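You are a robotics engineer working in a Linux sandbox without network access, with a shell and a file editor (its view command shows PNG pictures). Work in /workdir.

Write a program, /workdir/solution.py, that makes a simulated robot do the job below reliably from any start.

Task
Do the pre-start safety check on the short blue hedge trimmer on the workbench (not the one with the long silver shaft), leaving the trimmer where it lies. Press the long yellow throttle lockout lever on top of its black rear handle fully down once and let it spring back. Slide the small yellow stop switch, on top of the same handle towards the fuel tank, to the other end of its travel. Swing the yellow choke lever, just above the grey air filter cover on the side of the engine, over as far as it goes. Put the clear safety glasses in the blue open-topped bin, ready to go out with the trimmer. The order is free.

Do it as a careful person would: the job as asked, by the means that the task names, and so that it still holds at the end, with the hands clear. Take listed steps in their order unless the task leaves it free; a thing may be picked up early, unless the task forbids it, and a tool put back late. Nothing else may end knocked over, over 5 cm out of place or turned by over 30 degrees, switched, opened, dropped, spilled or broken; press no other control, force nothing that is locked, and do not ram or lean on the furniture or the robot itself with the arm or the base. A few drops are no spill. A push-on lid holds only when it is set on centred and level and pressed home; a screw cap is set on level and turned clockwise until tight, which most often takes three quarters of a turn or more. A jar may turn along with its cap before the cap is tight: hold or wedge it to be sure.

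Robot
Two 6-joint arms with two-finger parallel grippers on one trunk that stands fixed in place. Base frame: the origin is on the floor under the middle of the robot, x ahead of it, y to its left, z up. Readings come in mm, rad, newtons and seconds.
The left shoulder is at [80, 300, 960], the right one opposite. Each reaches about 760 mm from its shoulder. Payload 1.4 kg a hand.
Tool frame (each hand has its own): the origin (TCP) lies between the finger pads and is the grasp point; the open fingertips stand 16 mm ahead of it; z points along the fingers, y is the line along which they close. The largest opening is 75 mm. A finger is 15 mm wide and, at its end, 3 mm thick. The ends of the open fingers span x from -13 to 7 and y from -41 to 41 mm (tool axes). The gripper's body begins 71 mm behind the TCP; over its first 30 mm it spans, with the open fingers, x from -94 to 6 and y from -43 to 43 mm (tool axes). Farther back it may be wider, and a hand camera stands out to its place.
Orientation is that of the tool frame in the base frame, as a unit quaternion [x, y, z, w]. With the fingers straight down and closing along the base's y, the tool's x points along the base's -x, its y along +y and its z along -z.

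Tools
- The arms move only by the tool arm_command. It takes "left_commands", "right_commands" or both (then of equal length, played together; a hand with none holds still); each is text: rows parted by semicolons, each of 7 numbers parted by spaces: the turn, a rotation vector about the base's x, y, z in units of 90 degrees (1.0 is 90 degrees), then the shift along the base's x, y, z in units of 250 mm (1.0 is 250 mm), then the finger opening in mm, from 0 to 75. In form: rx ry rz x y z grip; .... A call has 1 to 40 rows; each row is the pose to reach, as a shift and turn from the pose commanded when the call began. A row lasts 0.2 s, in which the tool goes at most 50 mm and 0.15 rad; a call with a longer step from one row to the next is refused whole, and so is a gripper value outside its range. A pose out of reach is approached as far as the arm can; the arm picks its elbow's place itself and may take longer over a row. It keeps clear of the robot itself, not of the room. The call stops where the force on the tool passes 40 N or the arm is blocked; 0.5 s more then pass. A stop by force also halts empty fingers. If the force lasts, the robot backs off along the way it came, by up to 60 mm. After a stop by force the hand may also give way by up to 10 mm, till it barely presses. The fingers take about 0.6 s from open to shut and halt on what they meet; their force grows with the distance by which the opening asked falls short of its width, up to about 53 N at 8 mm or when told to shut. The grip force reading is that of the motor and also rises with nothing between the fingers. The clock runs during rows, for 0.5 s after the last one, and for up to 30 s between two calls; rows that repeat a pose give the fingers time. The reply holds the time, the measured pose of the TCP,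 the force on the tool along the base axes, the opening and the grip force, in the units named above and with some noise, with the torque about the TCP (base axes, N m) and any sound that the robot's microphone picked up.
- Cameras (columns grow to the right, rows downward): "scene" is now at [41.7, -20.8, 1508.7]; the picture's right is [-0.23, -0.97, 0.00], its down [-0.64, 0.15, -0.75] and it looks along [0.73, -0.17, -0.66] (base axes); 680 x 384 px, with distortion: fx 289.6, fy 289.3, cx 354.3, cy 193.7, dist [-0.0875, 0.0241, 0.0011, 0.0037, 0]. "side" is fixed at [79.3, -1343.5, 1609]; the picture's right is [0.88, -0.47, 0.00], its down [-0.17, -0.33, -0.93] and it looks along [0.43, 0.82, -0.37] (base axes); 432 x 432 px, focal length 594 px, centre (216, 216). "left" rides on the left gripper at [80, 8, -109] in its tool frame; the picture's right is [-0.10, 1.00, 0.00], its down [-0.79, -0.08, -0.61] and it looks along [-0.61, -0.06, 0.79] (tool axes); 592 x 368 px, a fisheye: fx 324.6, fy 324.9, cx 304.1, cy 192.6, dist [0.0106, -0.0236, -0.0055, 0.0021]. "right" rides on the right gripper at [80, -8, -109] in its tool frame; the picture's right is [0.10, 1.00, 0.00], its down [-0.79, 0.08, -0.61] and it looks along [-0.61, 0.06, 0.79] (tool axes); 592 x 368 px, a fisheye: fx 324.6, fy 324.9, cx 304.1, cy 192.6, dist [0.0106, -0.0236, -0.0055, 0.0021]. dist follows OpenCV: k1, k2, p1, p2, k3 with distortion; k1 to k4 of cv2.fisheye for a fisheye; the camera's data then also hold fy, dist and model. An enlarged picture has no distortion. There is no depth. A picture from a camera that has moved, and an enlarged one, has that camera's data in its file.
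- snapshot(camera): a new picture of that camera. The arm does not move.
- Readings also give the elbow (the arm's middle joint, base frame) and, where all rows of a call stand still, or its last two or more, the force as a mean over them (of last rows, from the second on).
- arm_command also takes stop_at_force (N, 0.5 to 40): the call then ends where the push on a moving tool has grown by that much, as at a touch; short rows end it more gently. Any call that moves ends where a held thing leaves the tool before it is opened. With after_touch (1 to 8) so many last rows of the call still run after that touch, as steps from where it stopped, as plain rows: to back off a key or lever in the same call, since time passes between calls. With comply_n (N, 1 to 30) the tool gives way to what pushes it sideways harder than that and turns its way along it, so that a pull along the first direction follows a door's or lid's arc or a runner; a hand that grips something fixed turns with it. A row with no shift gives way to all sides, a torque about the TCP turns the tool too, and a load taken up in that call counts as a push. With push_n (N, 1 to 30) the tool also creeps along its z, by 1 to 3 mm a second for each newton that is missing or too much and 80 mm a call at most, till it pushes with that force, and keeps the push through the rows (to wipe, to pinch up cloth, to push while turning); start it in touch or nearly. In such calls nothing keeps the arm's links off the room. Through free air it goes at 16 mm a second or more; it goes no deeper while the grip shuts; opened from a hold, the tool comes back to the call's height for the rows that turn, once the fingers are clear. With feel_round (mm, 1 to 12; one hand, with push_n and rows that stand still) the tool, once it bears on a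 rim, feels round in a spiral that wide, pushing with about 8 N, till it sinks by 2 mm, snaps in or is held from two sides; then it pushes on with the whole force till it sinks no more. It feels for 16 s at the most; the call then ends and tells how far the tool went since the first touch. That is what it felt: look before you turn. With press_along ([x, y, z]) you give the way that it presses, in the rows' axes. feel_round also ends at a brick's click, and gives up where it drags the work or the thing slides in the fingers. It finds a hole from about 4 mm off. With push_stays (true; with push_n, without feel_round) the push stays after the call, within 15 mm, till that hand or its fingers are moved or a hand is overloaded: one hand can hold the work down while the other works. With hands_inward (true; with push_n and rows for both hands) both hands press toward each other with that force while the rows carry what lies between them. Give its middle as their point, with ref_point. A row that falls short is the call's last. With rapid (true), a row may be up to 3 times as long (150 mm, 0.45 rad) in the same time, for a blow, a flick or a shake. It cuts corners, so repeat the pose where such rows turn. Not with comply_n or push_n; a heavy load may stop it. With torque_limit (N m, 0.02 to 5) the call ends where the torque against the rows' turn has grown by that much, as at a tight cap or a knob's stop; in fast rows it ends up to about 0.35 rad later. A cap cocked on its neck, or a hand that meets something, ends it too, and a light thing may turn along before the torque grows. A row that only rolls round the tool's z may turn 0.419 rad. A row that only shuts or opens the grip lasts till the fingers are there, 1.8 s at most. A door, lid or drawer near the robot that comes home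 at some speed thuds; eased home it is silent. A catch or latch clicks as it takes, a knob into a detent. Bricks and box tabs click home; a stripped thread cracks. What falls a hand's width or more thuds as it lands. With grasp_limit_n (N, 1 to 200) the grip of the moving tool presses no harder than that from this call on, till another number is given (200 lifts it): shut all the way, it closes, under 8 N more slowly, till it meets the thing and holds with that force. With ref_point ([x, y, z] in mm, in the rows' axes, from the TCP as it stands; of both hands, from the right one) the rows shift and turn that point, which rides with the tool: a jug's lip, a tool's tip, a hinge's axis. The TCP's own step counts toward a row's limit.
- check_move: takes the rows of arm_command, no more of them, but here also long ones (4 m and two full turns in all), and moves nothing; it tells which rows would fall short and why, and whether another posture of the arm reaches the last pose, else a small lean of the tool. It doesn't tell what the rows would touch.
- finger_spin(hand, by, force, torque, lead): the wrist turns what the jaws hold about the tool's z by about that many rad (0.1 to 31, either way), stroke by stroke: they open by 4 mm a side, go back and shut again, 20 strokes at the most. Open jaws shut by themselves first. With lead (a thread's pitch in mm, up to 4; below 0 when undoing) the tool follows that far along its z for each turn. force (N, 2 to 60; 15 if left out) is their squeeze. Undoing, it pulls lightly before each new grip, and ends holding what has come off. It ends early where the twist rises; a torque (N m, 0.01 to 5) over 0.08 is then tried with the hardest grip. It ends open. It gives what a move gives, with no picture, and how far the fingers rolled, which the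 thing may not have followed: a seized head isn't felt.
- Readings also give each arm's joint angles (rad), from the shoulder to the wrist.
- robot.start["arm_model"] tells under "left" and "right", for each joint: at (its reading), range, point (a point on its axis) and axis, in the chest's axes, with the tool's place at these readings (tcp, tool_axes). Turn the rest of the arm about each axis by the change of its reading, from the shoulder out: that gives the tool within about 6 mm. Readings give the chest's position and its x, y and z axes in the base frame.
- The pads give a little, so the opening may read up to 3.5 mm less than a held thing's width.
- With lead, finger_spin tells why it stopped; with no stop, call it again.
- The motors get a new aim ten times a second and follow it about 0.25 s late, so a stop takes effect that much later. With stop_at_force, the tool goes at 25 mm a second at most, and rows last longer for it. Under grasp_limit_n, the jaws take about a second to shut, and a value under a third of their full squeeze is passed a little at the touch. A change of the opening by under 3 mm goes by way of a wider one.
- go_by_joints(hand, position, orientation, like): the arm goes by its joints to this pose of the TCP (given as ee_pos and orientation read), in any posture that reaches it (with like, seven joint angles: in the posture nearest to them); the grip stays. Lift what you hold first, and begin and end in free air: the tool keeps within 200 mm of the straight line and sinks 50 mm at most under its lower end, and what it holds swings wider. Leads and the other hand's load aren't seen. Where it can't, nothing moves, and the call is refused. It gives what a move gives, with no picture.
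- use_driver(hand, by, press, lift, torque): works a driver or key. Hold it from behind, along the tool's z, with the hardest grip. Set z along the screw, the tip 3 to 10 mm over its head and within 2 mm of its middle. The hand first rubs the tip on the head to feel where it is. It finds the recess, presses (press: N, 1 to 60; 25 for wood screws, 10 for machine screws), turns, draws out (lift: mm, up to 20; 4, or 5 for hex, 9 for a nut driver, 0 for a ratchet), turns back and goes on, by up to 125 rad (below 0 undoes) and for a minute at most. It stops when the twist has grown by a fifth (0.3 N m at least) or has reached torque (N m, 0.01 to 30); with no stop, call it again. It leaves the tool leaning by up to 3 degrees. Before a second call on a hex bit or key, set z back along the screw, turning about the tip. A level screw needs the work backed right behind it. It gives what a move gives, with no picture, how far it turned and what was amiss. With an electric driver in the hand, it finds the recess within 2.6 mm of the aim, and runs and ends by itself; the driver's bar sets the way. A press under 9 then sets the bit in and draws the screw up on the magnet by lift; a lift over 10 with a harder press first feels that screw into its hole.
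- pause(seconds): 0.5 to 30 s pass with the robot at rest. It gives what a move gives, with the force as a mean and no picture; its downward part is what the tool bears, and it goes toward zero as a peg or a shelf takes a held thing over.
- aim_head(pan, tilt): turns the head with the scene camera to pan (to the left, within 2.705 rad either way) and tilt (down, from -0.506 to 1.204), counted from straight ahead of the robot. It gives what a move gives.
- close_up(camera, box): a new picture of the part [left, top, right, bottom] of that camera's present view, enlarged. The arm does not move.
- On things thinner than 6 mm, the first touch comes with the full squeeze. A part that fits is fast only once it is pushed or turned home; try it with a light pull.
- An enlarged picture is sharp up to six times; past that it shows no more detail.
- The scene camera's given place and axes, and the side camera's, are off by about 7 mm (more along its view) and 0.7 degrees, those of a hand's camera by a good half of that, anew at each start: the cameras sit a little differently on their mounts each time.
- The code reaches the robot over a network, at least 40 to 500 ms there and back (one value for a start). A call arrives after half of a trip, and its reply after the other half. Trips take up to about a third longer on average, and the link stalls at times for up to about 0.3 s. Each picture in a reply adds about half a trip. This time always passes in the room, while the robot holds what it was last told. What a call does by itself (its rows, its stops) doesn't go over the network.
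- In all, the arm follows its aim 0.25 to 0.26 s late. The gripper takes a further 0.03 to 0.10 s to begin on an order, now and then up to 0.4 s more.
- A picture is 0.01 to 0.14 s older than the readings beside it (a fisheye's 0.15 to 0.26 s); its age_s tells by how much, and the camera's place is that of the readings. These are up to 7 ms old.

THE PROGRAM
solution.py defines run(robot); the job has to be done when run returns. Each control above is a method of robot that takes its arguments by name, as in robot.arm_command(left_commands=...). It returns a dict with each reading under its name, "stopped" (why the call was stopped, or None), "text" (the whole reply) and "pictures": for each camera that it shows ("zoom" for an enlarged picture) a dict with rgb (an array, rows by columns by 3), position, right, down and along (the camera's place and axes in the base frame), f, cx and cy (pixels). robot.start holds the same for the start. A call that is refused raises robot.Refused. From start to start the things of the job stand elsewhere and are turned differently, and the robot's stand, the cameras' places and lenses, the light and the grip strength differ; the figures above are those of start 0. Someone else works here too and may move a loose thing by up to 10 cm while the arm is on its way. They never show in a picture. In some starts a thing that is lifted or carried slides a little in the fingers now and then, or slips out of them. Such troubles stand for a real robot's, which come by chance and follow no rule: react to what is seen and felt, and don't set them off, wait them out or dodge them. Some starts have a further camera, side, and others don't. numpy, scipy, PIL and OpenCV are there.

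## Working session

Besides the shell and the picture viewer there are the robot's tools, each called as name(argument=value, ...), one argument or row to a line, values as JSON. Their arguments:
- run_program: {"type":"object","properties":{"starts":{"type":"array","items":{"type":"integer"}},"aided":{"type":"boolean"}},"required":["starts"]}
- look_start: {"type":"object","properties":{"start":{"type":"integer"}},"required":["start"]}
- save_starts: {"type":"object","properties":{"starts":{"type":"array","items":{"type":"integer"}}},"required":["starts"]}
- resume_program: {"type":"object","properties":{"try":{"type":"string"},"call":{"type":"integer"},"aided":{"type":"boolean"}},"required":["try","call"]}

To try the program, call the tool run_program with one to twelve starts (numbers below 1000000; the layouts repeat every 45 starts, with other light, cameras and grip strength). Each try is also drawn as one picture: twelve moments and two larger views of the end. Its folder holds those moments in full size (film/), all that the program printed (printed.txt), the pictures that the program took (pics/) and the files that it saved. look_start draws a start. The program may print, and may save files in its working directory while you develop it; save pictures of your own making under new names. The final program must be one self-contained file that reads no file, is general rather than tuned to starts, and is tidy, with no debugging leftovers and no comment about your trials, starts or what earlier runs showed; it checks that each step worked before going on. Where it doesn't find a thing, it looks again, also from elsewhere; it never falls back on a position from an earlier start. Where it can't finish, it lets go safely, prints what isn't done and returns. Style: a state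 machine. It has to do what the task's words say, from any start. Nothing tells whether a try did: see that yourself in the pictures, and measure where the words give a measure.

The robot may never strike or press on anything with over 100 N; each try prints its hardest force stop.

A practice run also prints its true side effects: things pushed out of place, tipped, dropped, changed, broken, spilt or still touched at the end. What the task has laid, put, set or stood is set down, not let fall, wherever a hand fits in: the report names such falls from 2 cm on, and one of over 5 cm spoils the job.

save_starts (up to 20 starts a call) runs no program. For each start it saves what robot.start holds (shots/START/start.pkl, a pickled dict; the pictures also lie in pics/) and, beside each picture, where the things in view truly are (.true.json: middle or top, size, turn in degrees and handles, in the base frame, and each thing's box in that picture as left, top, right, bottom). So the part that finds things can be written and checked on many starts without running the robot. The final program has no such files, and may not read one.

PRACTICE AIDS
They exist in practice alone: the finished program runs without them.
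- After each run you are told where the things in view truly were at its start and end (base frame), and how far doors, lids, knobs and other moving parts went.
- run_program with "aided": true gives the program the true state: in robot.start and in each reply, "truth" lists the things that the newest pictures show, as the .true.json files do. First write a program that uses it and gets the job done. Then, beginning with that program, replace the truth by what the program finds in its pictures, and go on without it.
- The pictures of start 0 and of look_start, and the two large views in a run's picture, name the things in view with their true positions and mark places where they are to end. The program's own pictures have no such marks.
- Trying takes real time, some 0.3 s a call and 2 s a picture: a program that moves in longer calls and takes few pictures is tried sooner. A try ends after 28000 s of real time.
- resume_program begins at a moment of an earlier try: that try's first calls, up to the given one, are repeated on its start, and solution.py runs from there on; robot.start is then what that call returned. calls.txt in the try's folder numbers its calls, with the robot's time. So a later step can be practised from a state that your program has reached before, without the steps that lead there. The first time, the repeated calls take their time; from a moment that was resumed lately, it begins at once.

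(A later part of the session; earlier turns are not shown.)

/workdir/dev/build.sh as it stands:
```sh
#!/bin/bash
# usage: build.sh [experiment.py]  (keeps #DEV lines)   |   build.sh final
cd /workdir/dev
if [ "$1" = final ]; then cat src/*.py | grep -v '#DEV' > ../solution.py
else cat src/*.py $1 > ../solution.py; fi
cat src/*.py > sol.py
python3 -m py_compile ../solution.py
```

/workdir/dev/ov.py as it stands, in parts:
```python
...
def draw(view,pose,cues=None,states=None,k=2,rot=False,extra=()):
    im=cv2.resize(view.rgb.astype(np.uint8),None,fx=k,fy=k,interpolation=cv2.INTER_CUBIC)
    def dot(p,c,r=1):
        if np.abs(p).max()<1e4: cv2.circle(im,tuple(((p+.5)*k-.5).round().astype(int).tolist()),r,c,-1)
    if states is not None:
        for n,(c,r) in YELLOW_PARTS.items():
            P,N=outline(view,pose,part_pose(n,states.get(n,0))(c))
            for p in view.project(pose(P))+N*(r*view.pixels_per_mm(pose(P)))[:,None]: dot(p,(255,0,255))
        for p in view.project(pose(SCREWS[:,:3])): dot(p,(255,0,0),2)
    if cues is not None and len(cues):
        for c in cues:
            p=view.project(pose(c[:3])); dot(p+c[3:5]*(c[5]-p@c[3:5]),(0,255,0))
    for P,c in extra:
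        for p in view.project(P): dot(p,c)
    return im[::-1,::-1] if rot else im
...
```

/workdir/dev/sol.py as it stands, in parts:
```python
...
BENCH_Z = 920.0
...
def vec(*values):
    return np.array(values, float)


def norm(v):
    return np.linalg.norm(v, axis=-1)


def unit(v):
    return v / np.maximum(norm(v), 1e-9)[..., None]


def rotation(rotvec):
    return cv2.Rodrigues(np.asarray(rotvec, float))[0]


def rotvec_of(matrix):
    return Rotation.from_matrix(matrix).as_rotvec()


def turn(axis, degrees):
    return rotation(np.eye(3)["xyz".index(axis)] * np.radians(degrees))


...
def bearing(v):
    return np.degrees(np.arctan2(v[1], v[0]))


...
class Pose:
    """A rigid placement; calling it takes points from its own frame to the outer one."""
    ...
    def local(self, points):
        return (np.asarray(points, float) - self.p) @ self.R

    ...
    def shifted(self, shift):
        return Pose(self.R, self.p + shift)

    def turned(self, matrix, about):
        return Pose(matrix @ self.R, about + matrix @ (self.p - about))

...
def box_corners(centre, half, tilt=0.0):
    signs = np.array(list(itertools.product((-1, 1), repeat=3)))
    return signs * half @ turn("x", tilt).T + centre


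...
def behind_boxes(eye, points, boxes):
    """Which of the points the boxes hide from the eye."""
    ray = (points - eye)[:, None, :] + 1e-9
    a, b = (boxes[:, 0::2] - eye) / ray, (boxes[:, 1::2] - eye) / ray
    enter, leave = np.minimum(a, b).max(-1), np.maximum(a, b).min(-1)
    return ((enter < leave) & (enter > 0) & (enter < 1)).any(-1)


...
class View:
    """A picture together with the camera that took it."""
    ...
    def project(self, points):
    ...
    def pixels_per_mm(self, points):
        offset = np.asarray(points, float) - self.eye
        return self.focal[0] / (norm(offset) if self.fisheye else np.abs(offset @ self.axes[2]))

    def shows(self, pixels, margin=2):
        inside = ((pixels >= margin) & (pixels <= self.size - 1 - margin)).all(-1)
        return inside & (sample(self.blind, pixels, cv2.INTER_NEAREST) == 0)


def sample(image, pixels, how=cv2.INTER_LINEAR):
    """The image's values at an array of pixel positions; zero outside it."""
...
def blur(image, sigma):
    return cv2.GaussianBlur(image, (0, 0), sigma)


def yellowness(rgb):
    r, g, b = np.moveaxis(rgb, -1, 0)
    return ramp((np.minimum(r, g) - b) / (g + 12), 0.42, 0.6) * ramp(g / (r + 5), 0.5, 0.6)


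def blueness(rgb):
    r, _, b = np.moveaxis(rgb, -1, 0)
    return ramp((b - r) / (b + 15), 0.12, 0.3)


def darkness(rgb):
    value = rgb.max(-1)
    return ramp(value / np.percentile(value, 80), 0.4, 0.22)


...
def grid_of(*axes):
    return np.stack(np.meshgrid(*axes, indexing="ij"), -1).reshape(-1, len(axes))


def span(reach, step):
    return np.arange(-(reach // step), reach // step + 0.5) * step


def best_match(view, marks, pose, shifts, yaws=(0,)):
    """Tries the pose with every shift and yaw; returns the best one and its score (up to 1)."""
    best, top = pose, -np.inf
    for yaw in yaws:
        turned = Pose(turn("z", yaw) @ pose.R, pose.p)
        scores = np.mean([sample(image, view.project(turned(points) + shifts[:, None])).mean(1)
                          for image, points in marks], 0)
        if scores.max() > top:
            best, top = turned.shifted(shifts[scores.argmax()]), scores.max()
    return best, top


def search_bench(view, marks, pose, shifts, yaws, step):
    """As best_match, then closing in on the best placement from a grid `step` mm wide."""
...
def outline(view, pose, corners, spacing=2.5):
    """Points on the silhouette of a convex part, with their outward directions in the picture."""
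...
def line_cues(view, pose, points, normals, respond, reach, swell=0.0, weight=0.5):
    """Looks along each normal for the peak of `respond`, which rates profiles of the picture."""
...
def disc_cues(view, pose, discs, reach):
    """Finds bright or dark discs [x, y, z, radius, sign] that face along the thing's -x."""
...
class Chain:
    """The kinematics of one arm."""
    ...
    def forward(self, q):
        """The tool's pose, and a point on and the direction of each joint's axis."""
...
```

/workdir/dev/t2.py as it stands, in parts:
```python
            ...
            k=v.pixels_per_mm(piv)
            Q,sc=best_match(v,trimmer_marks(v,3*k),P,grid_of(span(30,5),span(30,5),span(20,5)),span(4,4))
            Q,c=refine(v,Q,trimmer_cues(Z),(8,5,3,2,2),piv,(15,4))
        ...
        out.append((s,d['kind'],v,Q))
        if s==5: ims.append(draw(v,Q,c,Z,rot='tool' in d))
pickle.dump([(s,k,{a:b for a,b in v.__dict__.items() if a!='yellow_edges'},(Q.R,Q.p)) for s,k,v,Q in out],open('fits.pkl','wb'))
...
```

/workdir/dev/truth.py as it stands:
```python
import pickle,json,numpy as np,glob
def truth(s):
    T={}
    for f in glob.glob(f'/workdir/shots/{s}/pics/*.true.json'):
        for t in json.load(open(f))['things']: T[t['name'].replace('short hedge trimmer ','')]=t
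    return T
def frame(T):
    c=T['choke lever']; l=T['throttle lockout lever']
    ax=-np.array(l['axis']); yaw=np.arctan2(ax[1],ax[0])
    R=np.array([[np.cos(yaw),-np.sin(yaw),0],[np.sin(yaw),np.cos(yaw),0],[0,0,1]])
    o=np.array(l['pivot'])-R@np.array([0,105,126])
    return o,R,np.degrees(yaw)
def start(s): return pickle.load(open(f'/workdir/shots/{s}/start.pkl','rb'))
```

```bash
cd /workdir/dev && cat > src/20_trimmer.py <<'E'


# ---------------------------------------------------------------- the trimmer
#
# Its frame: origin on the bench under the fuel cap, y towards the rear handle, x away from the
# air filter's side.

SCREWS = vec([-14.2, 211.3, 80.4, 3.8, 1], [-14.5, 191.4, 20.2, 3.8, 1], [-14.8, 91.0, 17.3, 2.6, 1],
             [-18.0, 31.8, 23.7, 4.6, 1], [-18.0, 3.3, 23.5, 4.6, 1], [-17.8, 48.0, 84.2, 2.6, 1],
             [-14.7, 103.4, 129.0, 2.4, 1], [-15.0, 86.0, 131.4, 3.6, 1], [-55.3, -163.8, 166.0, 3, -1],
             [-49.0, -172.6, 126.5, 3, -1], [-49.5, -173.1, 57.5, 3, -1], [-55.6, -53.6, 145.7, 3, -1])
HANDLE_TOP = vec([62, 145], [85, 141.5], [100, 138], [118, 134], [150, 125.5], [170, 117])
LEVER_PIVOT, LEVER_TRAVEL = vec(0, 105, 126), 9.0
SWITCH_TRAVEL = 11 * unit(vec(0, -0.99, 0.15))
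CHOKE_PIVOT, CHOKE_TRAVEL = vec(-58, -117, 145.3), 45.0


def prism(profile, half_width):
    return vec(*[[x, y, z] for y, z in profile for x in (-half_width, half_width)])


def column(plan, low, high):
    return vec(*[[x, y, z] for x, y in plan for z in (low, high)])


def handle_top(y):
    return np.interp(y, *HANDLE_TOP.T)


PARTS = {    # the corners of each part's core and the radius by which it is rounded
    "cover": (column([(side * x, y) for side in (-1, 1) for x, y in
                      [(33.5, -30.2), (53.8, -50.4), (53.8, -173.8), (42.4, -184.5)]], 160.2, 178.8), 1.5),
    "cap": (column([turn("z", a)[:2, 0] * 22.6 for a in range(0, 360, 10)], 131.5, 150.5), 0.8),
    "knob": (box_corners([-105.2, -124.0, 103.7], [3.3, 1.2, 11], -30), 2.5),
    "trigger": (prism([(114.1, 93.4), (112.1, 84.5), (108.9, 76.5), (87.2, 96.7)], 4.3), 1.5),
    "lever": (prism([(117.3, 133), (140.3, 133.4), (151.6, 131.4), (160.2, 128.4), (163, 125.5),
                     (164.7, 116.2)], 3.5), 2.0),
    "switch": (box_corners([0, 79.9, 145], [4.4, 3.0, 2.2], -8.6), 1.3),
    "choke": (box_corners([-64.7, -130.5, 145.3], [8.2, 13.4, 3.5]), 1.3),
}


def part_pose(name, state):
    """Where a part sits in the trimmer after this share of its travel."""
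    home = Pose(np.eye(3), np.zeros(3))
    if name == "lever":
        return home.turned(turn("x", -LEVER_TRAVEL * state), LEVER_PIVOT)
    if name == "choke":
        return home.turned(turn("z", -CHOKE_TRAVEL * state), CHOKE_PIVOT)
    return home.shifted(SWITCH_TRAVEL * state)


def part_cues(view, pose, name, state, reach):
    corners, radius = PARTS[name]
    points, normals = outline(view, pose, part_pose(name, state)(corners), 6 if name == "cover" else 2.5)
    if name in ("lever", "switch"):
        clear = points[:, 2] + radius > handle_top(points[:, 1]) + 2
    else:
        clear = points[:, 2] < (92 if name == "trigger" else np.inf)
    edges = view.blue_edges if name == "cover" else view.yellow_edges
    return line_cues(view, pose, points[clear], normals[clear], edges, reach, radius)


def trimmer_cues(states):
    """The cues of the fixed parts and of the controls whose states are given."""
    def find(view, pose, reach):
        parts = {"cover": 0, "cap": 0, "knob": 0, "trigger": 0, **states}
        return np.vstack([disc_cues(view, pose, SCREWS, reach)]
                         + [part_cues(view, pose, name, state, reach) for name, state in parts.items()])
    return find


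def trimmer_marks(view, softness):
    yellow = vec([-22, 0, 141], [-18, 12, 141], [-18, -10, 141], [-108, -120, 111], [-108, -124, 104],
                 [-108, -128, 97], [-73, -123, 147], [-73, -136, 147], [-5, 140, 132], [-5, 153, 129],
                 [-5, 76, 146], [-5, 104, 88])
    black = vec([-14, 72, 120], [-14, 95, 116], [-14, 125, 120], [-14, 150, 104], [-14, 175, 97],
                [-14, 203, 62], [-14, 191, 38], [-14, 150, 20], [-14, 110, 20], [-14, 60, 24], [-14, 58, 90])
    blue = grid_of([-55], np.linspace(-140, -55, 6), [164, 175])
    return [(blur(yellowness(view.rgb), softness), yellow), (blur(darkness(view.rgb), softness), black),
            (blur(blueness(view.rgb), softness), blue)]
E
sed -i 's/YELLOW_PARTS/PARTS/' ov.py; ./build.sh; sed -i "s/pickle.dump.*//; s/if s==5:/if s==18:/; s/span(20,5)/span(40,5)/" t2.py; python3 t2.py
```

```text
2 all 0.84 174 12 rms 0.33 [-10.6  -4.   -4.7] [-0.6  0.5  0.2] 0.08
2 handle 0.84 81 8 rms 0.24 [-10.8  -4.2  -4.7] [-0.6  0.5  0.2] 0.07
2 engine 0.84 129 7 rms 0.28 [-10.8  -4.1  -4.6] [-0.7  0.5  0.3] 0.07
2 h_far 0.66 98 4 rms 0.29 [-5.9 -0.9 -4.4] [ 1.2  0.1 -1.8] 0.09
2 h_near 0.31 82 2 rms 0.33 [-5.4  0.4 -3.6] [ 1.2 -0.5 -1.7] 0.08
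2 h_near 0.48 86 2 rms 0.27 [-4.6 -0.4 -2.7] [ 1.2  0.3 -1.7] 0.09
2 c_far 0.73 168 6 rms 0.48 [-0.3 -6.3 -3.2] [ 1.4  1.  -1.7] 0.1
2 c_near 0.56 84 2 rms 0.44 [ 4.1 -2.   0.6] [ 0.4 -2.7 -0.7] 0.09
2 c_turn 0.45 64 2 rms 0.43 [ 4.7 -1.8  4.6] [ 0.3 -4.4 -1.3] 0.08
5 all 0.88 185 11 rms 0.25 [-14.9  -2.1   8.6] [ 0.5  0.5 -0.3] 0.08
5 handle 0.88 81 7 rms 0.19 [-15.   -2.1   8.6] [ 0.5  0.5 -0.3] 0.07
5 engine 0.88 132 6 rms 0.28 [-15.9  -2.2   9.3] [ 0.5  0.4 -0.2] 0.07
5 h_far 0.59 43 3 rms 0.48 [ -4.2  16.  -13.6] [1.8 2.9 9.3] 0.09
5 h_near 0.48 51 0 rms 0.44 [ 4.1  7.6 -9.2] [-2.1  4.2  1.8] 0.09
5 h_near 0.49 39 1 rms 0.47 [ 26.8  -4.1 -15.9] [-3.4  2.4  2.3] 0.09
5 c_far 0.73 153 6 rms 0.41 [  5.1  10.3 -24.7] [ 0.6  3.8 -0.3] 0.09
5 c_near 0.57 96 4 rms 0.43 [  7.5   8.6 -20. ] [-0.3  2.2 -0.6] 0.09
5 c_turn 0.47 63 2 rms 0.51 [  9.7  10.1 -20.5] [ 0.   0.5 -0.7] 0.09
40 all 0.9 198 12 rms 0.29 [-5.1  3.3 13.7] [ 0.4 -0.2  0. ] 0.08
40 handle 0.9 105 9 rms 0.21 [-5.5  3.1 13.8] [ 0.4 -0.1  0.1] 0.08
40 engine 0.9 128 7 rms 0.23 [-5.9  3.  14.1] [ 0.3 -0.2  0.1] 0.07
40 h_far 0.6 103 3 rms 0.26 [ -1.6   2.2 -19.8] [ 2.6  2.  -1.2] 0.08
40 h_near 0.34 97 1 rms 0.26 [ -0.9  -0.9 -19.6] [ 2.8  1.6 -0.4] 0.09
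40 h_near 0.47 31 0 rms 0.2 [ 43.9  11.3 -15.7] [-0.  -0.2  5.3] 0.09
40 c_far 0.59 158 6 rms 0.44 [-4.5 -0.3 -4.7] [ 4.   1.5 -0.6] 0.09
40 c_near 0.51 88 1 rms 0.45 [ 2.9  4.5 -2.4] [ 3.  -1.4  0.4] 0.09
40 c_turn 0.44 69 2 rms 0.34 [ 5.4  1.7 -3.4] [ 2.1 -2.3 -0.6] 0.09
18 all 0.83 189 11 rms 0.3 [-11.4  -2.3  15.4] [-0.3 -0.9  0.2] 0.08
18 handle 0.83 76 7 rms 0.2 [-12.3  -3.2  15.9] [-0.3 -0.9  0.2] 0.08
18 engine 0.83 123 7 rms 0.32 [-11.5  -2.5  15.2] [-0.3 -0.9  0.3] 0.08
18 h_far 0.49 109 4 rms 0.36 [ 1.1 10.1 18.2] [ 4.3 -4.  -1.2] 0.09
18 h_near 0.33 94 3 rms 0.27 [ 0.3  6.7 13.1] [ 3.9 -4.  -1.3] 0.09
18 h_near 0.48 94 1 rms 0.23 [ 0.1  4.6 16.2] [ 3.5 -3.4 -1.6] 0.09
18 c_far 0.69 131 6 rms 0.32 [ 1.7 -4.8 36.9] [ 1.5 -4.3 -1.1] 0.1
18 c_near 0.55 92 2 rms 0.38 [ 6.1 -3.  32.9] [ 1.  -4.7  0.1] 0.09
18 c_turn 0.39 60 2 rms 0.38 [ 3.5 -0.3 30. ] [ 1.9 -5.7 -1.2] 0.09
(1432, 1686, 3)
```

View /workdir/dev/v.png

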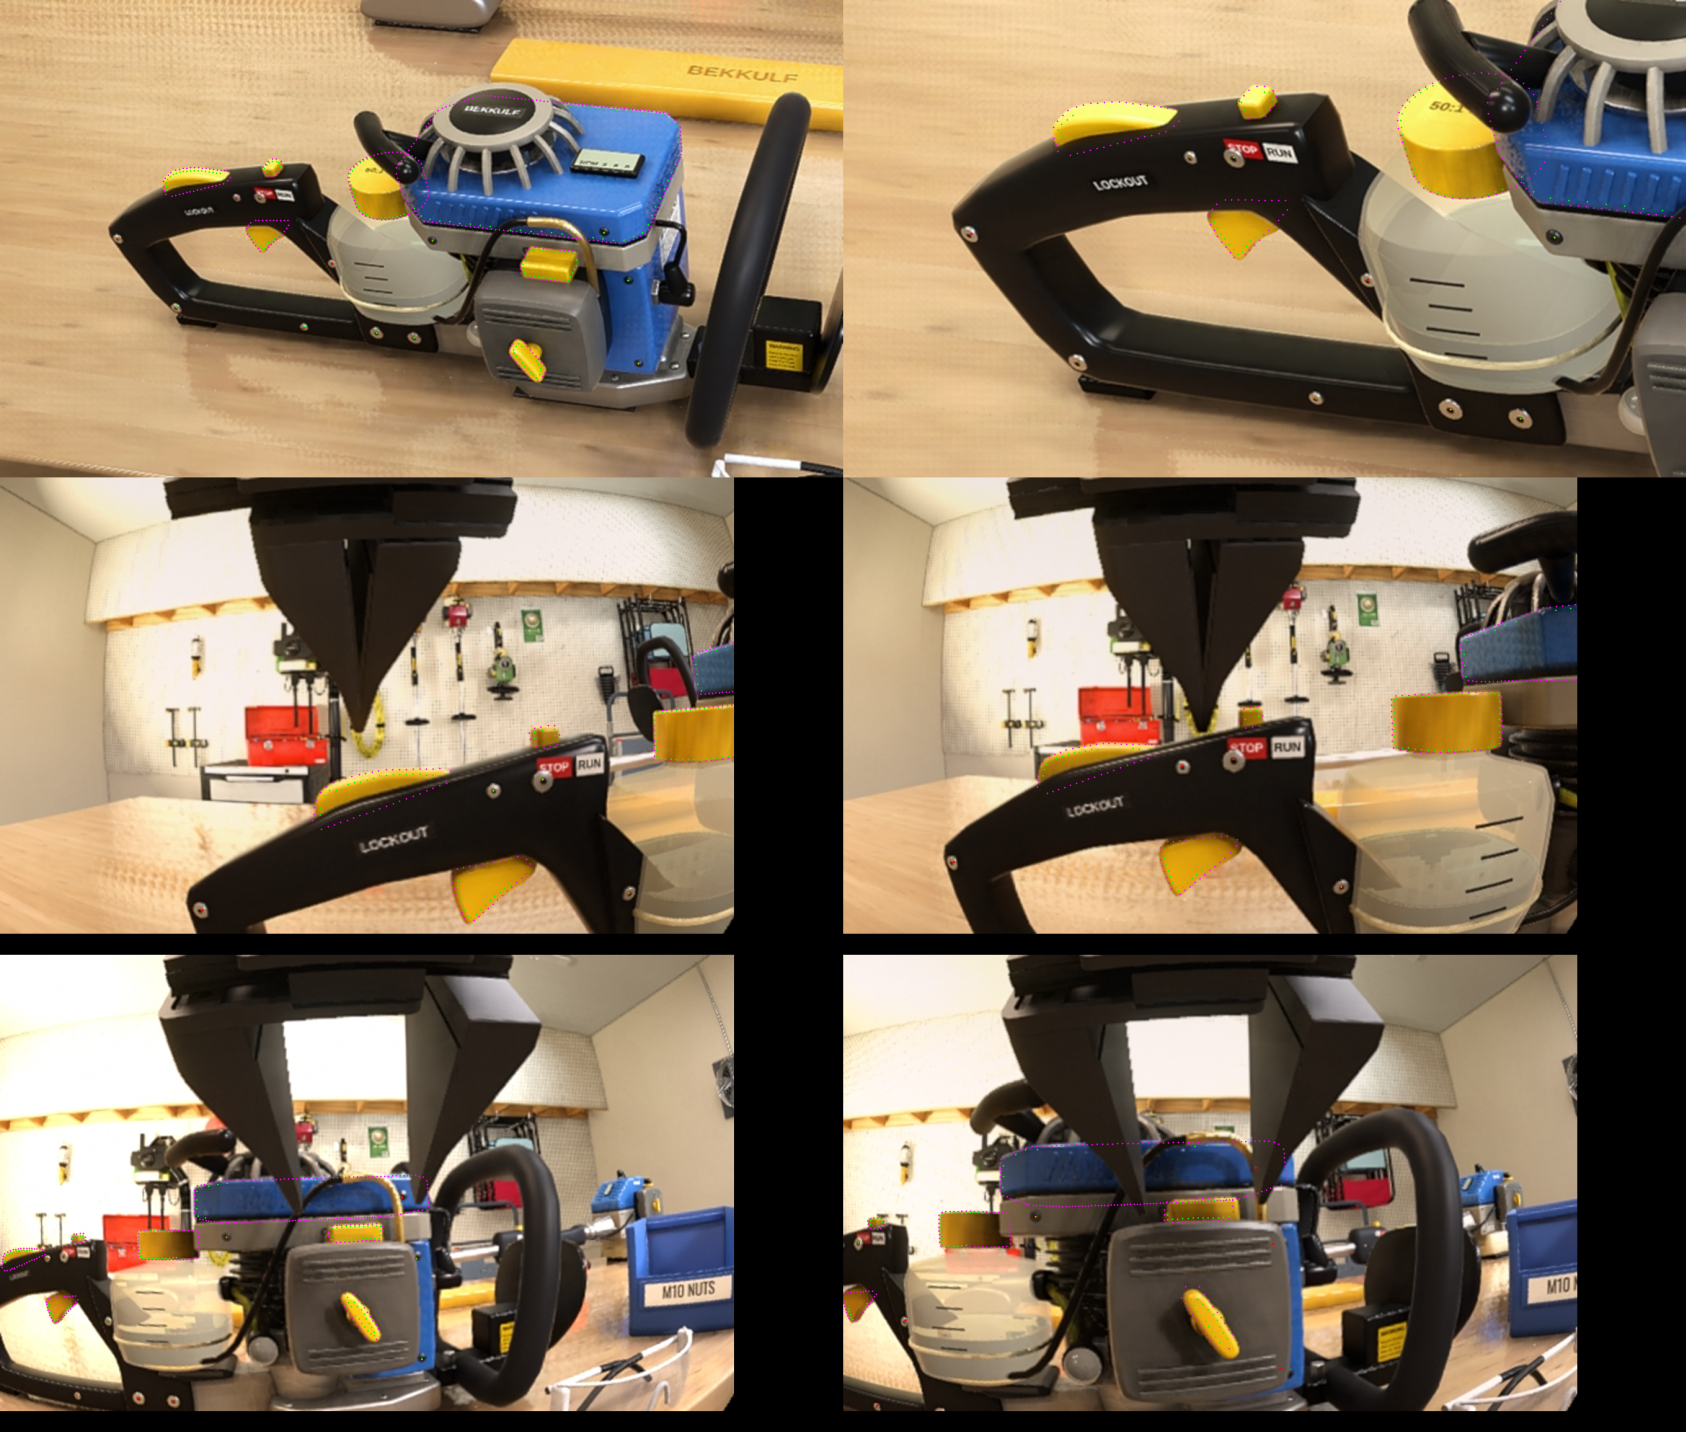

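```bash
cd /workdir/dev && sed -i "s/^sheet.*/sheet(ims,2,scale=1)/; s/if s==18: ims.append(draw(v,Q,c,Z,rot='tool' in d))/if s in(2,40) and d['kind'] in('c_far','c_near'): ims.append(draw(v,Q,trimmer_cues(Z)(v,Q,3),Z,k=3,rot=True)[520:,:1250][:,-900:] if 0 else draw(v,Q,trimmer_cues(Z)(v,Q,3),Z,k=3,rot=True)[540:,250:1200])/" t2.py; python3 t2.py >/dev/null
```

```text
(no output)
```

View /workdir/dev/v.png

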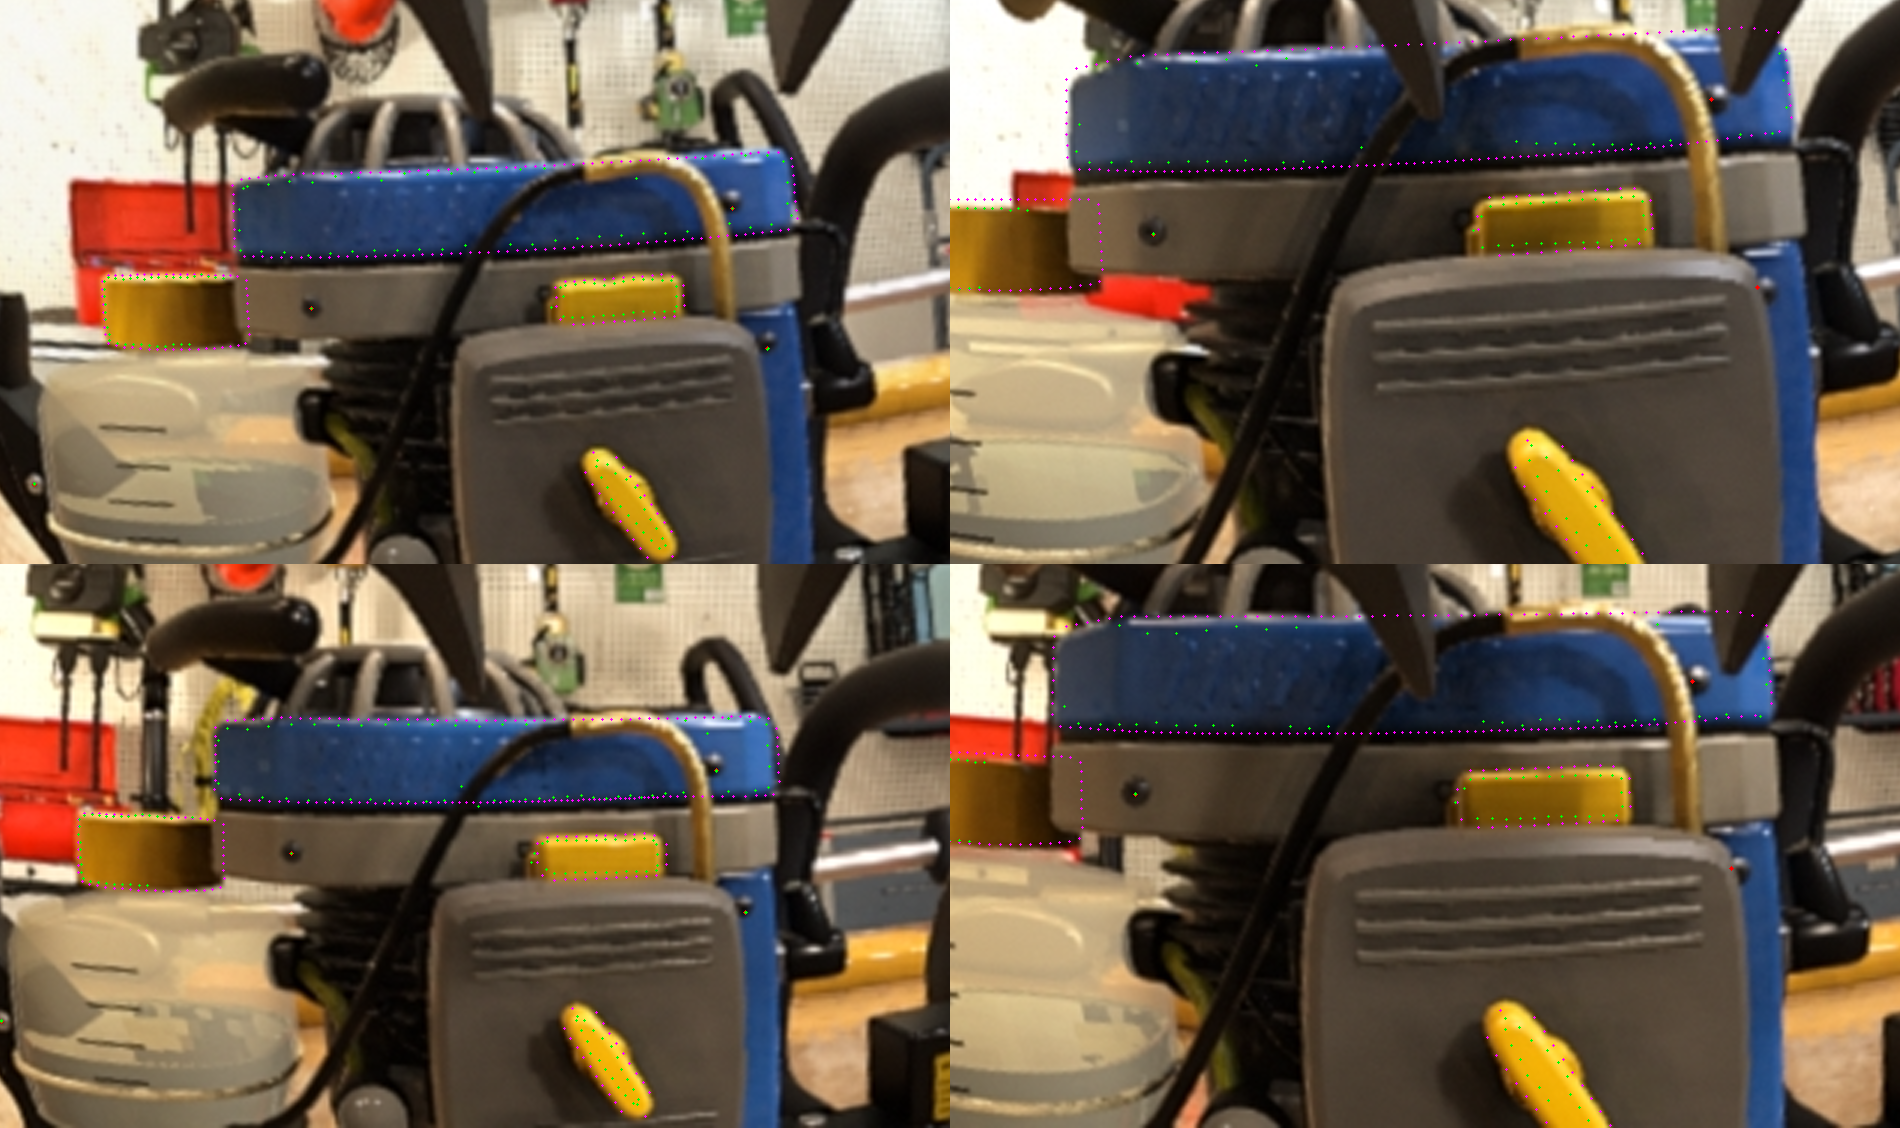

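```bash
cd /workdir/dev && python3 - <<'E'
from sol import *
import truth as TT
np.set_printoptions(suppress=True,precision=2,linewidth=150)
for s in (0,15):
  st=TT.start(s)
  for side in('left','right'):
    c=Chain(st,side); print(st['arm_model'][side]['range'] if s==0 else '', st['chest position'])
    T,P,A=c.forward(np.zeros(6)); print(np.c_[P,A]); print(T.p,T.R.ravel())
print([k for k in st]); 
import collections
print([ (TT.start(s)['chest position'],TT.start(s)['head pan, tilt']) for s in range(0,50,7)])
E
```

```text
[[-2.58309, 3.01942], [-1.53589, 2.05949], [0.0, 0.0], [0.03491, 3.05433], [-1.53589, 1.53589], [0.03491, 3.10669], [-2.05949, 2.05949]] [-0.2, 0.0, 960.1]
[[  59.8   300.    919.2     0.      0.     -1.  ]
 [  79.8   299.99  960.1    -0.      1.      0.  ]
 [  79.77  299.95 1224.14   -0.      1.     -0.  ]
 [  19.83  299.99 1469.13   -0.      1.     -0.  ]
 [ -19.77  299.98 1543.09   -1.     -0.     -0.  ]
 [  19.78  264.63 1543.07    0.      1.     -0.  ]]
[  63.78  133.7  1543.17] [ 1. -0. -0. -0.  0. -1.  0.  1.  0.]
[[-2.58309, 3.01942], [-1.53589, 2.05949], [0.0, 0.0], [0.03491, 3.05433], [-1.53589, 1.53589], [0.03491, 3.10669], [-2.05949, 2.05949]] [-0.2, 0.0, 960.1]
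[[  59.8  -300.    919.2     0.      0.      1.  ]
 [  79.8  -300.    960.1     0.      1.      0.  ]
 [  79.76 -300.   1224.05    0.      1.     -0.  ]
 [  19.63 -300.   1469.04    0.      1.      0.  ]
 [ -19.85 -300.01 1543.05    1.     -0.      0.  ]
 [  19.67 -264.73 1542.99    0.      1.      0.  ]]
[  63.65 -133.65 1543.02] [ 1.  0.  0. -0.  0.  1.  0. -1.  0.]
 [-0.1, -0.0, 960.2]
[[  59.9   300.    919.3     0.      0.     -1.  ]
 [  79.9   299.98  960.2     0.      1.      0.  ]
 [  79.91  299.99 1224.24    0.      1.     -0.  ]
 [  19.95  300.04 1469.28    0.      1.     -0.  ]
 [ -19.49  300.02 1543.33   -1.      0.      0.  ]
 [  20.03  264.76 1543.3     0.      1.      0.  ]]
[  63.94  133.72 1543.34] [ 1.  0. -0. -0. -0. -1. -0.  1. -0.]
 [-0.1, -0.0, 960.2]
[[  59.9  -300.    919.3     0.      0.      1.  ]
 [  79.9  -299.95  960.2     0.      1.      0.  ]
 [  79.95 -299.93 1224.19    0.      1.     -0.  ]
 [  19.94 -299.93 1469.2     0.      1.      0.  ]
 [ -19.53 -300.02 1543.23    1.     -0.      0.  ]
 [  19.98 -264.75 1543.18    0.      1.      0.  ]]
[  64.05 -133.8  1543.17] [ 1.  0.  0. -0. -0.  1.  0. -1. -0.]
['stopped', 'text', 'clock', 'left_ee_pos', 'left_orientation', 'left_wrist_force', 'left_wrist_torque', 'left_finger_gap', 'left_gripper_force', 'left_joint angles', 'left_elbow', 'right_ee_pos', 'right_orientation', 'right_wrist_force', 'right_wrist_torque', 'right_finger_gap', 'right_gripper_force', 'right_joint angles', 'right_elbow', 'chest position', 'chest axes', 'head pan, tilt', 'pictures', 'arm_model']
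[([-0.2, 0.0, 960.1], [-0.232, 0.724]), ([0.1, -0.1, 959.9], [-0.054, 0.682]), ([0.1, 0.2, 960.1], [-0.232, 0.906]), ([0.1, -0.1, 959.9], [-0.293, 0.672]), ([-0.0, -0.0, 959.9], [0.12, 0.661]), ([0.1, -0.1, 960.0], [-0.117, 0.723]), ([0.1, -0.1, 960.0], [-0.031, 0.895]), ([0.1, -0.0, 960.0], [-0.147, 0.862])]
```

```bash
cd /workdir/dev && python3 - <<'E'
p='src/15_fit.py'; s=open(p).read()
s=s.replace('''        scores = np.mean([sample(image, view.project(turned(points) + shifts[:, None])).mean(1)
                          for image, points in marks], 0)
''','''        scores = 0
        for image, points in marks:
            pixels = view.project(turned(points) + shifts[:, None])
            scores += np.where(view.shows(pixels), sample(image, pixels), 0.35).mean(1) / len(marks)
''')
open(p,'w').write(s)
p='src/20_trimmer.py'; s=open(p).read()
a=s.index('    if name in ("lever", "switch"):\n        clear'); b=s.index('    edges = view.blue_edges')
s=s[:a]+'''    heights = points[:, 2]
    clear = {"cover": heights < 177, "trigger": heights < 92, "choke": heights > 143,
             "cap": ~behind_boxes(pose.local(view.eye), points - [0, 3, 0], ENGINE[None]),
             "knob": heights > 0}.get(name, heights + radius > handle_top(points[:, 1]) + 2)
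'''+s[b:]
s=s.replace('''

def prism(''','''ENGINE = vec(-55, 55, -186, -30, 30, 181)
TRIMMER_BOXES = vec(ENGINE, [-45, 45, -135, -35, 0, 200], [-62, 15, -62, 8, 190, 212],
                    [-100, -55, -166, -84, 0, 140], [-112, -100, -135, -113, 90, 118],
                    [-48, 48, -40, 48, 0, 130], [-24, 24, -24, 24, 0, 152], [-16, 16, 45, 70, 0, 145],
                    [-16, 16, 70, 170, 0, 120], [-16, 16, 170, 225, 0, 115],
                    [-125, 125, -262, -205, 0, 212], [-70, 70, -310, -170, 0, 160])


def prism(''',1)
open(p,'w').write(s)
E
cat > src/30_arm.py <<'E'


# ---------------------------------------------------------------- arms
#
# A posture is six joint angles in degrees: swing, shoulder, elbow, wrist pitch, wrist yaw, roll.

LIMITS = vec([-145, 145], [-60, 115], [5, 172], [-85, 85], [-85, 85], [-115, 115])
SHOULDER, UPPER_ARM, FOREARM, WRIST_LINK = vec(20, 0, 0), vec(0, 0, 264), vec(-60, 0, 245), vec(0, 0, 74)
WRIST = vec(-44, 0, -166.3)    # where the last two joints meet, in the tool frame
TIP = vec(6, 0, 16)            # the lower corner of the shut fingertips, in the tool frame
FOLDED, RAISED = (-17, 83, 79, 0, 0), (-17, 83, -5, 0, 0)


def at_tip(axes, tip):
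    return Pose(axes, tip - axes @ TIP)


def hand_spheres(gap):
    """The hand as spheres [x, y, z, radius] in the tool frame."""
    finger = [(13, [1], 3), (0, [3, -9], 3), (-15, [1, -12, -24], 5),
              (-35, [-4, -25, -45], 10), (-58, [-8, -35, -60, -80], 15)]
    spheres = [[x, side * (gap / 2 + half), z, half]
               for z, xs, half in finger for x in xs for side in (-1, 1)]
    spheres += [[x, y, -86, 20] for x in (-78, -44, -10) for y in (-32, 0, 32)]
    spheres += [[-44, 0, z, 36] for z in (-120, -145, -166)]
    spheres += [[80, 0, -112, 26], [45, 0, -118, 14], [15, 0, -118, 14]]
    return np.array(spheres, float)


def between(a, b, share):
    return Pose(rotation(rotvec_of(b.R @ a.R.T) * share) @ a.R, a.p + (b.p - a.p) * share)


def rows_needed(a, b, step):
    return max(norm(b.p - a.p) / step, norm(rotvec_of(b.R @ a.R.T)) / min(0.13, step / 150))


class Arm:
    """One arm with its gripper and camera; poses are given as the readings give them."""

    def __init__(self, robot, side):
        self.robot, self.side = robot, side
        self.base = robot.start["chest position"] + vec(60, 300 if side == "left" else -300, 0)
        self.camera_shift = np.zeros(3)
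        self.read(robot.start)
        self.grip = float(np.clip(self.gap, 0, 75))

    def forward(self, q):
        """The tool's pose in this posture, and the places of the elbow and the two wrist joints."""
        plane = turn("z", q[0])
        pitches = [plane @ turn("y", angle) for angle in np.cumsum(q[1:4])]
        links = [axes @ link for axes, link in zip(pitches, (UPPER_ARM, FOREARM, WRIST_LINK))]
        joints = self.base + plane @ SHOULDER + np.cumsum(links, 0)
        axes = pitches[-1] @ turn("x", q[4]) @ turn("z", q[5])
        return Pose(axes, joints[-1] - axes @ WRIST), joints

    def posture_at(self, pose):
        """The posture that puts the tool there, whatever the joints' limits; NaN if too far."""
        wrist = pose(WRIST) - self.base
        plane = turn("z", bearing(wrist))
        pitch, yaw, roll = Rotation.from_matrix(plane.T @ pose.R).as_euler("YXZ", degrees=True)
        pitch = (pitch + 60) % 360 - 60
        end = plane.T @ wrist - SHOULDER - turn("y", pitch) @ WRIST_LINK
        a, b, c = norm(UPPER_ARM), norm(FOREARM), norm(end)
        cosine = (c * c - a * a - b * b) / (2 * a * b)
        bend = np.arccos(cosine) if abs(cosine) < 1 else np.nan
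        shoulder = bearing(end[::-2]) - bearing([a + b * np.cos(bend), b * np.sin(bend)])
        elbow = np.degrees(bend) - bearing(FOREARM[::-2])
        return vec(bearing(wrist), shoulder, elbow, pitch - shoulder - elbow, yaw, roll)

    def reaches(self, pose):
        """Whether the tool can go there with the elbow still bent and the joints within range."""
        q = self.posture_at(pose)
        return ((q > LIMITS[:, 0]) & (q < LIMITS[:, 1])).all() and q[2] > 30

    def spheres(self, pose, gap):
        """The hand and forearm as centres in the base frame and radii."""
        hand = hand_spheres(gap)
        elbow, end, wrist = self.forward(self.posture_at(pose))[1]
        forearm = np.vstack([np.linspace(wrist, end, 3), np.linspace(end, elbow, 6)])
        return np.vstack([pose(hand[:, :3]), forearm]), np.r_[hand[:, 3], np.full(len(forearm), 38)]

    def read(self, reply):
        own = {key[len(self.side) + 1:]: value for key, value in reply.items()
               if key.startswith(self.side + "_")}
        self.pose = Pose(Rotation.from_quat(own["orientation"]).as_matrix(), own["ee_pos"])
        self.force = np.array(own["wrist_force"], float)
        self.gap = own["finger_gap"]

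    def play(self, poses, grip=None, **options):
        """Runs the poses as rows. Returns why the arm was stopped, or None."""
        self.grip = self.grip if grip is None else grip
        origin = self.pose
        for first in range(0, len(poses), 40):
            part = poses[first:first + 40]
            rows = [np.r_[rotvec_of(pose.R @ origin.R.T) / (np.pi / 2), (pose.p - origin.p) / 250,
                          self.grip] for pose in part]
            text = "; ".join(" ".join(f"{value:.5f}" for value in row) for row in rows)
            reply = self.robot.arm_command(**{self.side + "_commands": text}, **options)
            self.read(reply)
            self.reply = reply  #DEV
            if "out of reach" in reply["text"] or reply["stopped"]: print("  !!", reply["stopped"], [l for l in reply["text"].split("\n") if "out of reach" in l])  #DEV
            if reply["stopped"]:
                return reply["stopped"]
            origin = part[-1]
        return None

    def move(self, *goals, step=35, hold=0, **options):
        """Straight through the goals, at most `step` mm a row."""
        poses = [self.pose]
        for goal in goals:
            start = poses[-1]
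            count = max(1, int(np.ceil(rows_needed(start, goal, step))))
            poses += [between(start, goal, (i + 1) / count) for i in range(count)]
        return self.play(poses[1:] + poses[-1:] * hold, **options)

    def path(self, *postures):
        """The tool's poses on the way through the postures, evenly by the joints."""
        poses, q = [], self.posture_at(self.pose)
        for goal in np.array(postures, float):
            coarse = [self.forward(q + (goal - q) * share)[0] for share in np.linspace(0, 1, 9)]
            count = int(np.ceil(8 * max(rows_needed(a, b, 40) for a, b in zip(coarse, coarse[1:])) + 1e-6))
            poses += [self.forward(q + (goal - q) * (i + 1) / count)[0] for i in range(count)]
            q = goal
        return poses

    def look(self):
        """A picture from the hand's camera, with the part that the hand covers marked blind."""
        view = View(self.robot.snapshot(camera=self.side)["pictures"][self.side])
        view.eye = view.eye + self.pose.R @ self.camera_shift
        mask_hand(view, self.pose, self.gap)
        return view


def mask_hand(view, tool, gap):
    finger = vec([7, 0, 16], [-5, 0, 16], [7, 3, 16], [7, 11, -15], [7, 0, -50], [7, 30, -50],
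                 [-75, 0, -50], [-75, 30, -50])
    parts = [(finger + [0, gap / 2, 0]) * [1, side, 1] for side in (-1, 1)]
    parts.append(box_corners([-44, 0, -62], [52, 34 + gap / 2, 12]))
    for corners in parts:
        hull = cv2.convexHull(view.project(tool(corners)).round().astype(np.int32))
        cv2.fillConvexPoly(view.blind, hull, 1)
        cv2.polylines(view.blind, [hull], True, 1, 8)
E
cat > e6.py <<'E'


import pickle
def run(robot):
    v=View(robot.start['pictures']['scene']); S=[]
    P,sc=search_bench(v,trimmer_marks(v,2),Pose(np.eye(3),[0,0,BENCH_Z]),grid_of(np.arange(350,950,12),np.arange(-750,750,12),[0]),span(60,10),12)
    for s in('left','right'):
        a=Arm(robot,s)
        a.move(Pose(a.pose.R,np.r_[a.pose.p[:2]-[15,0],1010])); az=a.posture_at(a.pose)[0]
        a.play(a.path((az,*FOLDED),(P.yaw,*RAISED)),grip=75)
        S.append(dict(kind='cal',pic=robot.snapshot(camera=s)['pictures'][s],tool=(a.pose.R,a.pose.p),gap=a.gap,side=s))
        S.append(dict(kind='calz',pic=robot.close_up(camera=s,box=[184,30,424,270])['pictures']['zoom'],tool=(a.pose.R,a.pose.p),gap=a.gap,side=s))
        a.play(a.path((P.yaw+(80 if s=='left' else -85),*FOLDED)))
    pic=robot.snapshot(camera='scene')['pictures']['scene']; v=View(pic)
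    tr=robot.start['truth']; T={t['name'].replace('short hedge trimmer ',''):t for t in (tr if isinstance(tr,list) else tr['things'])}
    S.append(dict(kind='scene',pic=pic,T=T))
    def zoom(P,half):
        half=half*v.pixels_per_mm(P); u,w_=v.project(P); w,h=v.size; hv=half*h/w
        u=np.clip(u,half,w-half); w_=np.clip(w_,hv,h-hv)
        return robot.close_up(camera='scene',box=[int(u-half),int(w_-hv),int(u+half),int(w_+hv)])['pictures']['zoom']
    S.append(dict(kind='all',pic=zoom(P([0,-20,100]),300)))
    S.append(dict(kind='area',pic=zoom(P([-100,-330,20]),400)))
    if 'safety glasses' in T: S.append(dict(kind='glasses',pic=zoom(T['safety glasses']['centre'],140)))
    pickle.dump(S,open('S.pkl','wb'))
E
./build.sh e6.py; python3 - <<'E'
from sol import *
import truth as TT
class R: pass
r=R()
for s in (0,15,17):
    r.start=TT.start(s)
    for side in ('left','right'):
        a=Arm(r,side); q=a.posture_at(a.pose); print(q.round(1),np.degrees(r.start[side+'_joint angles']).round(1),(a.forward(q)[0].p-a.pose.p).round(2))
print(a.forward(vec(0,*FOLDED))[0].p,a.forward(vec(0,*RAISED))[0].p)
E
```

```text
[-0.2 26.7 93.1 60.1  0.5  0.2] [ 0.3 26.6  0.  93.1 60.1 89.6 -0.2] [0. 0. 0.]
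[  0.3   8.  118.4  53.6   0.5  -0. ] [ 3.000e-01  8.000e+00  0.000e+00  1.184e+02  5.360e+01  9.040e+01
 -1.000e-01] [-0. -0.  0.]
[-0.3 26.7 93.  60.  -0.5  0.2] [ 0.2 26.6  0.  93.  60.  90.4 -0.3] [0. 0. 0.]
[  0.    7.9 118.4  53.4  -0.5  -0.3] [ 1.000e-01  7.900e+00  0.000e+00  1.184e+02  5.340e+01  8.960e+01
 -3.000e-01] [0. 0. 0.]
[  0.3   7.8 118.2  53.6  -0.3   0.3] [ -0.3   7.8   0.  118.2  53.6  90.3  -0.3] [0. 0. 0.]
[ 11.    7.6 118.7  53.4  -0.3  11. ] [ 10.9   7.6   0.  118.7  53.5  89.6  10.9] [ 0.  0. -0.]
[ 304.0160362  -300.1        1144.94806114] [ 433.73104741 -300.1        1445.04414522]
```

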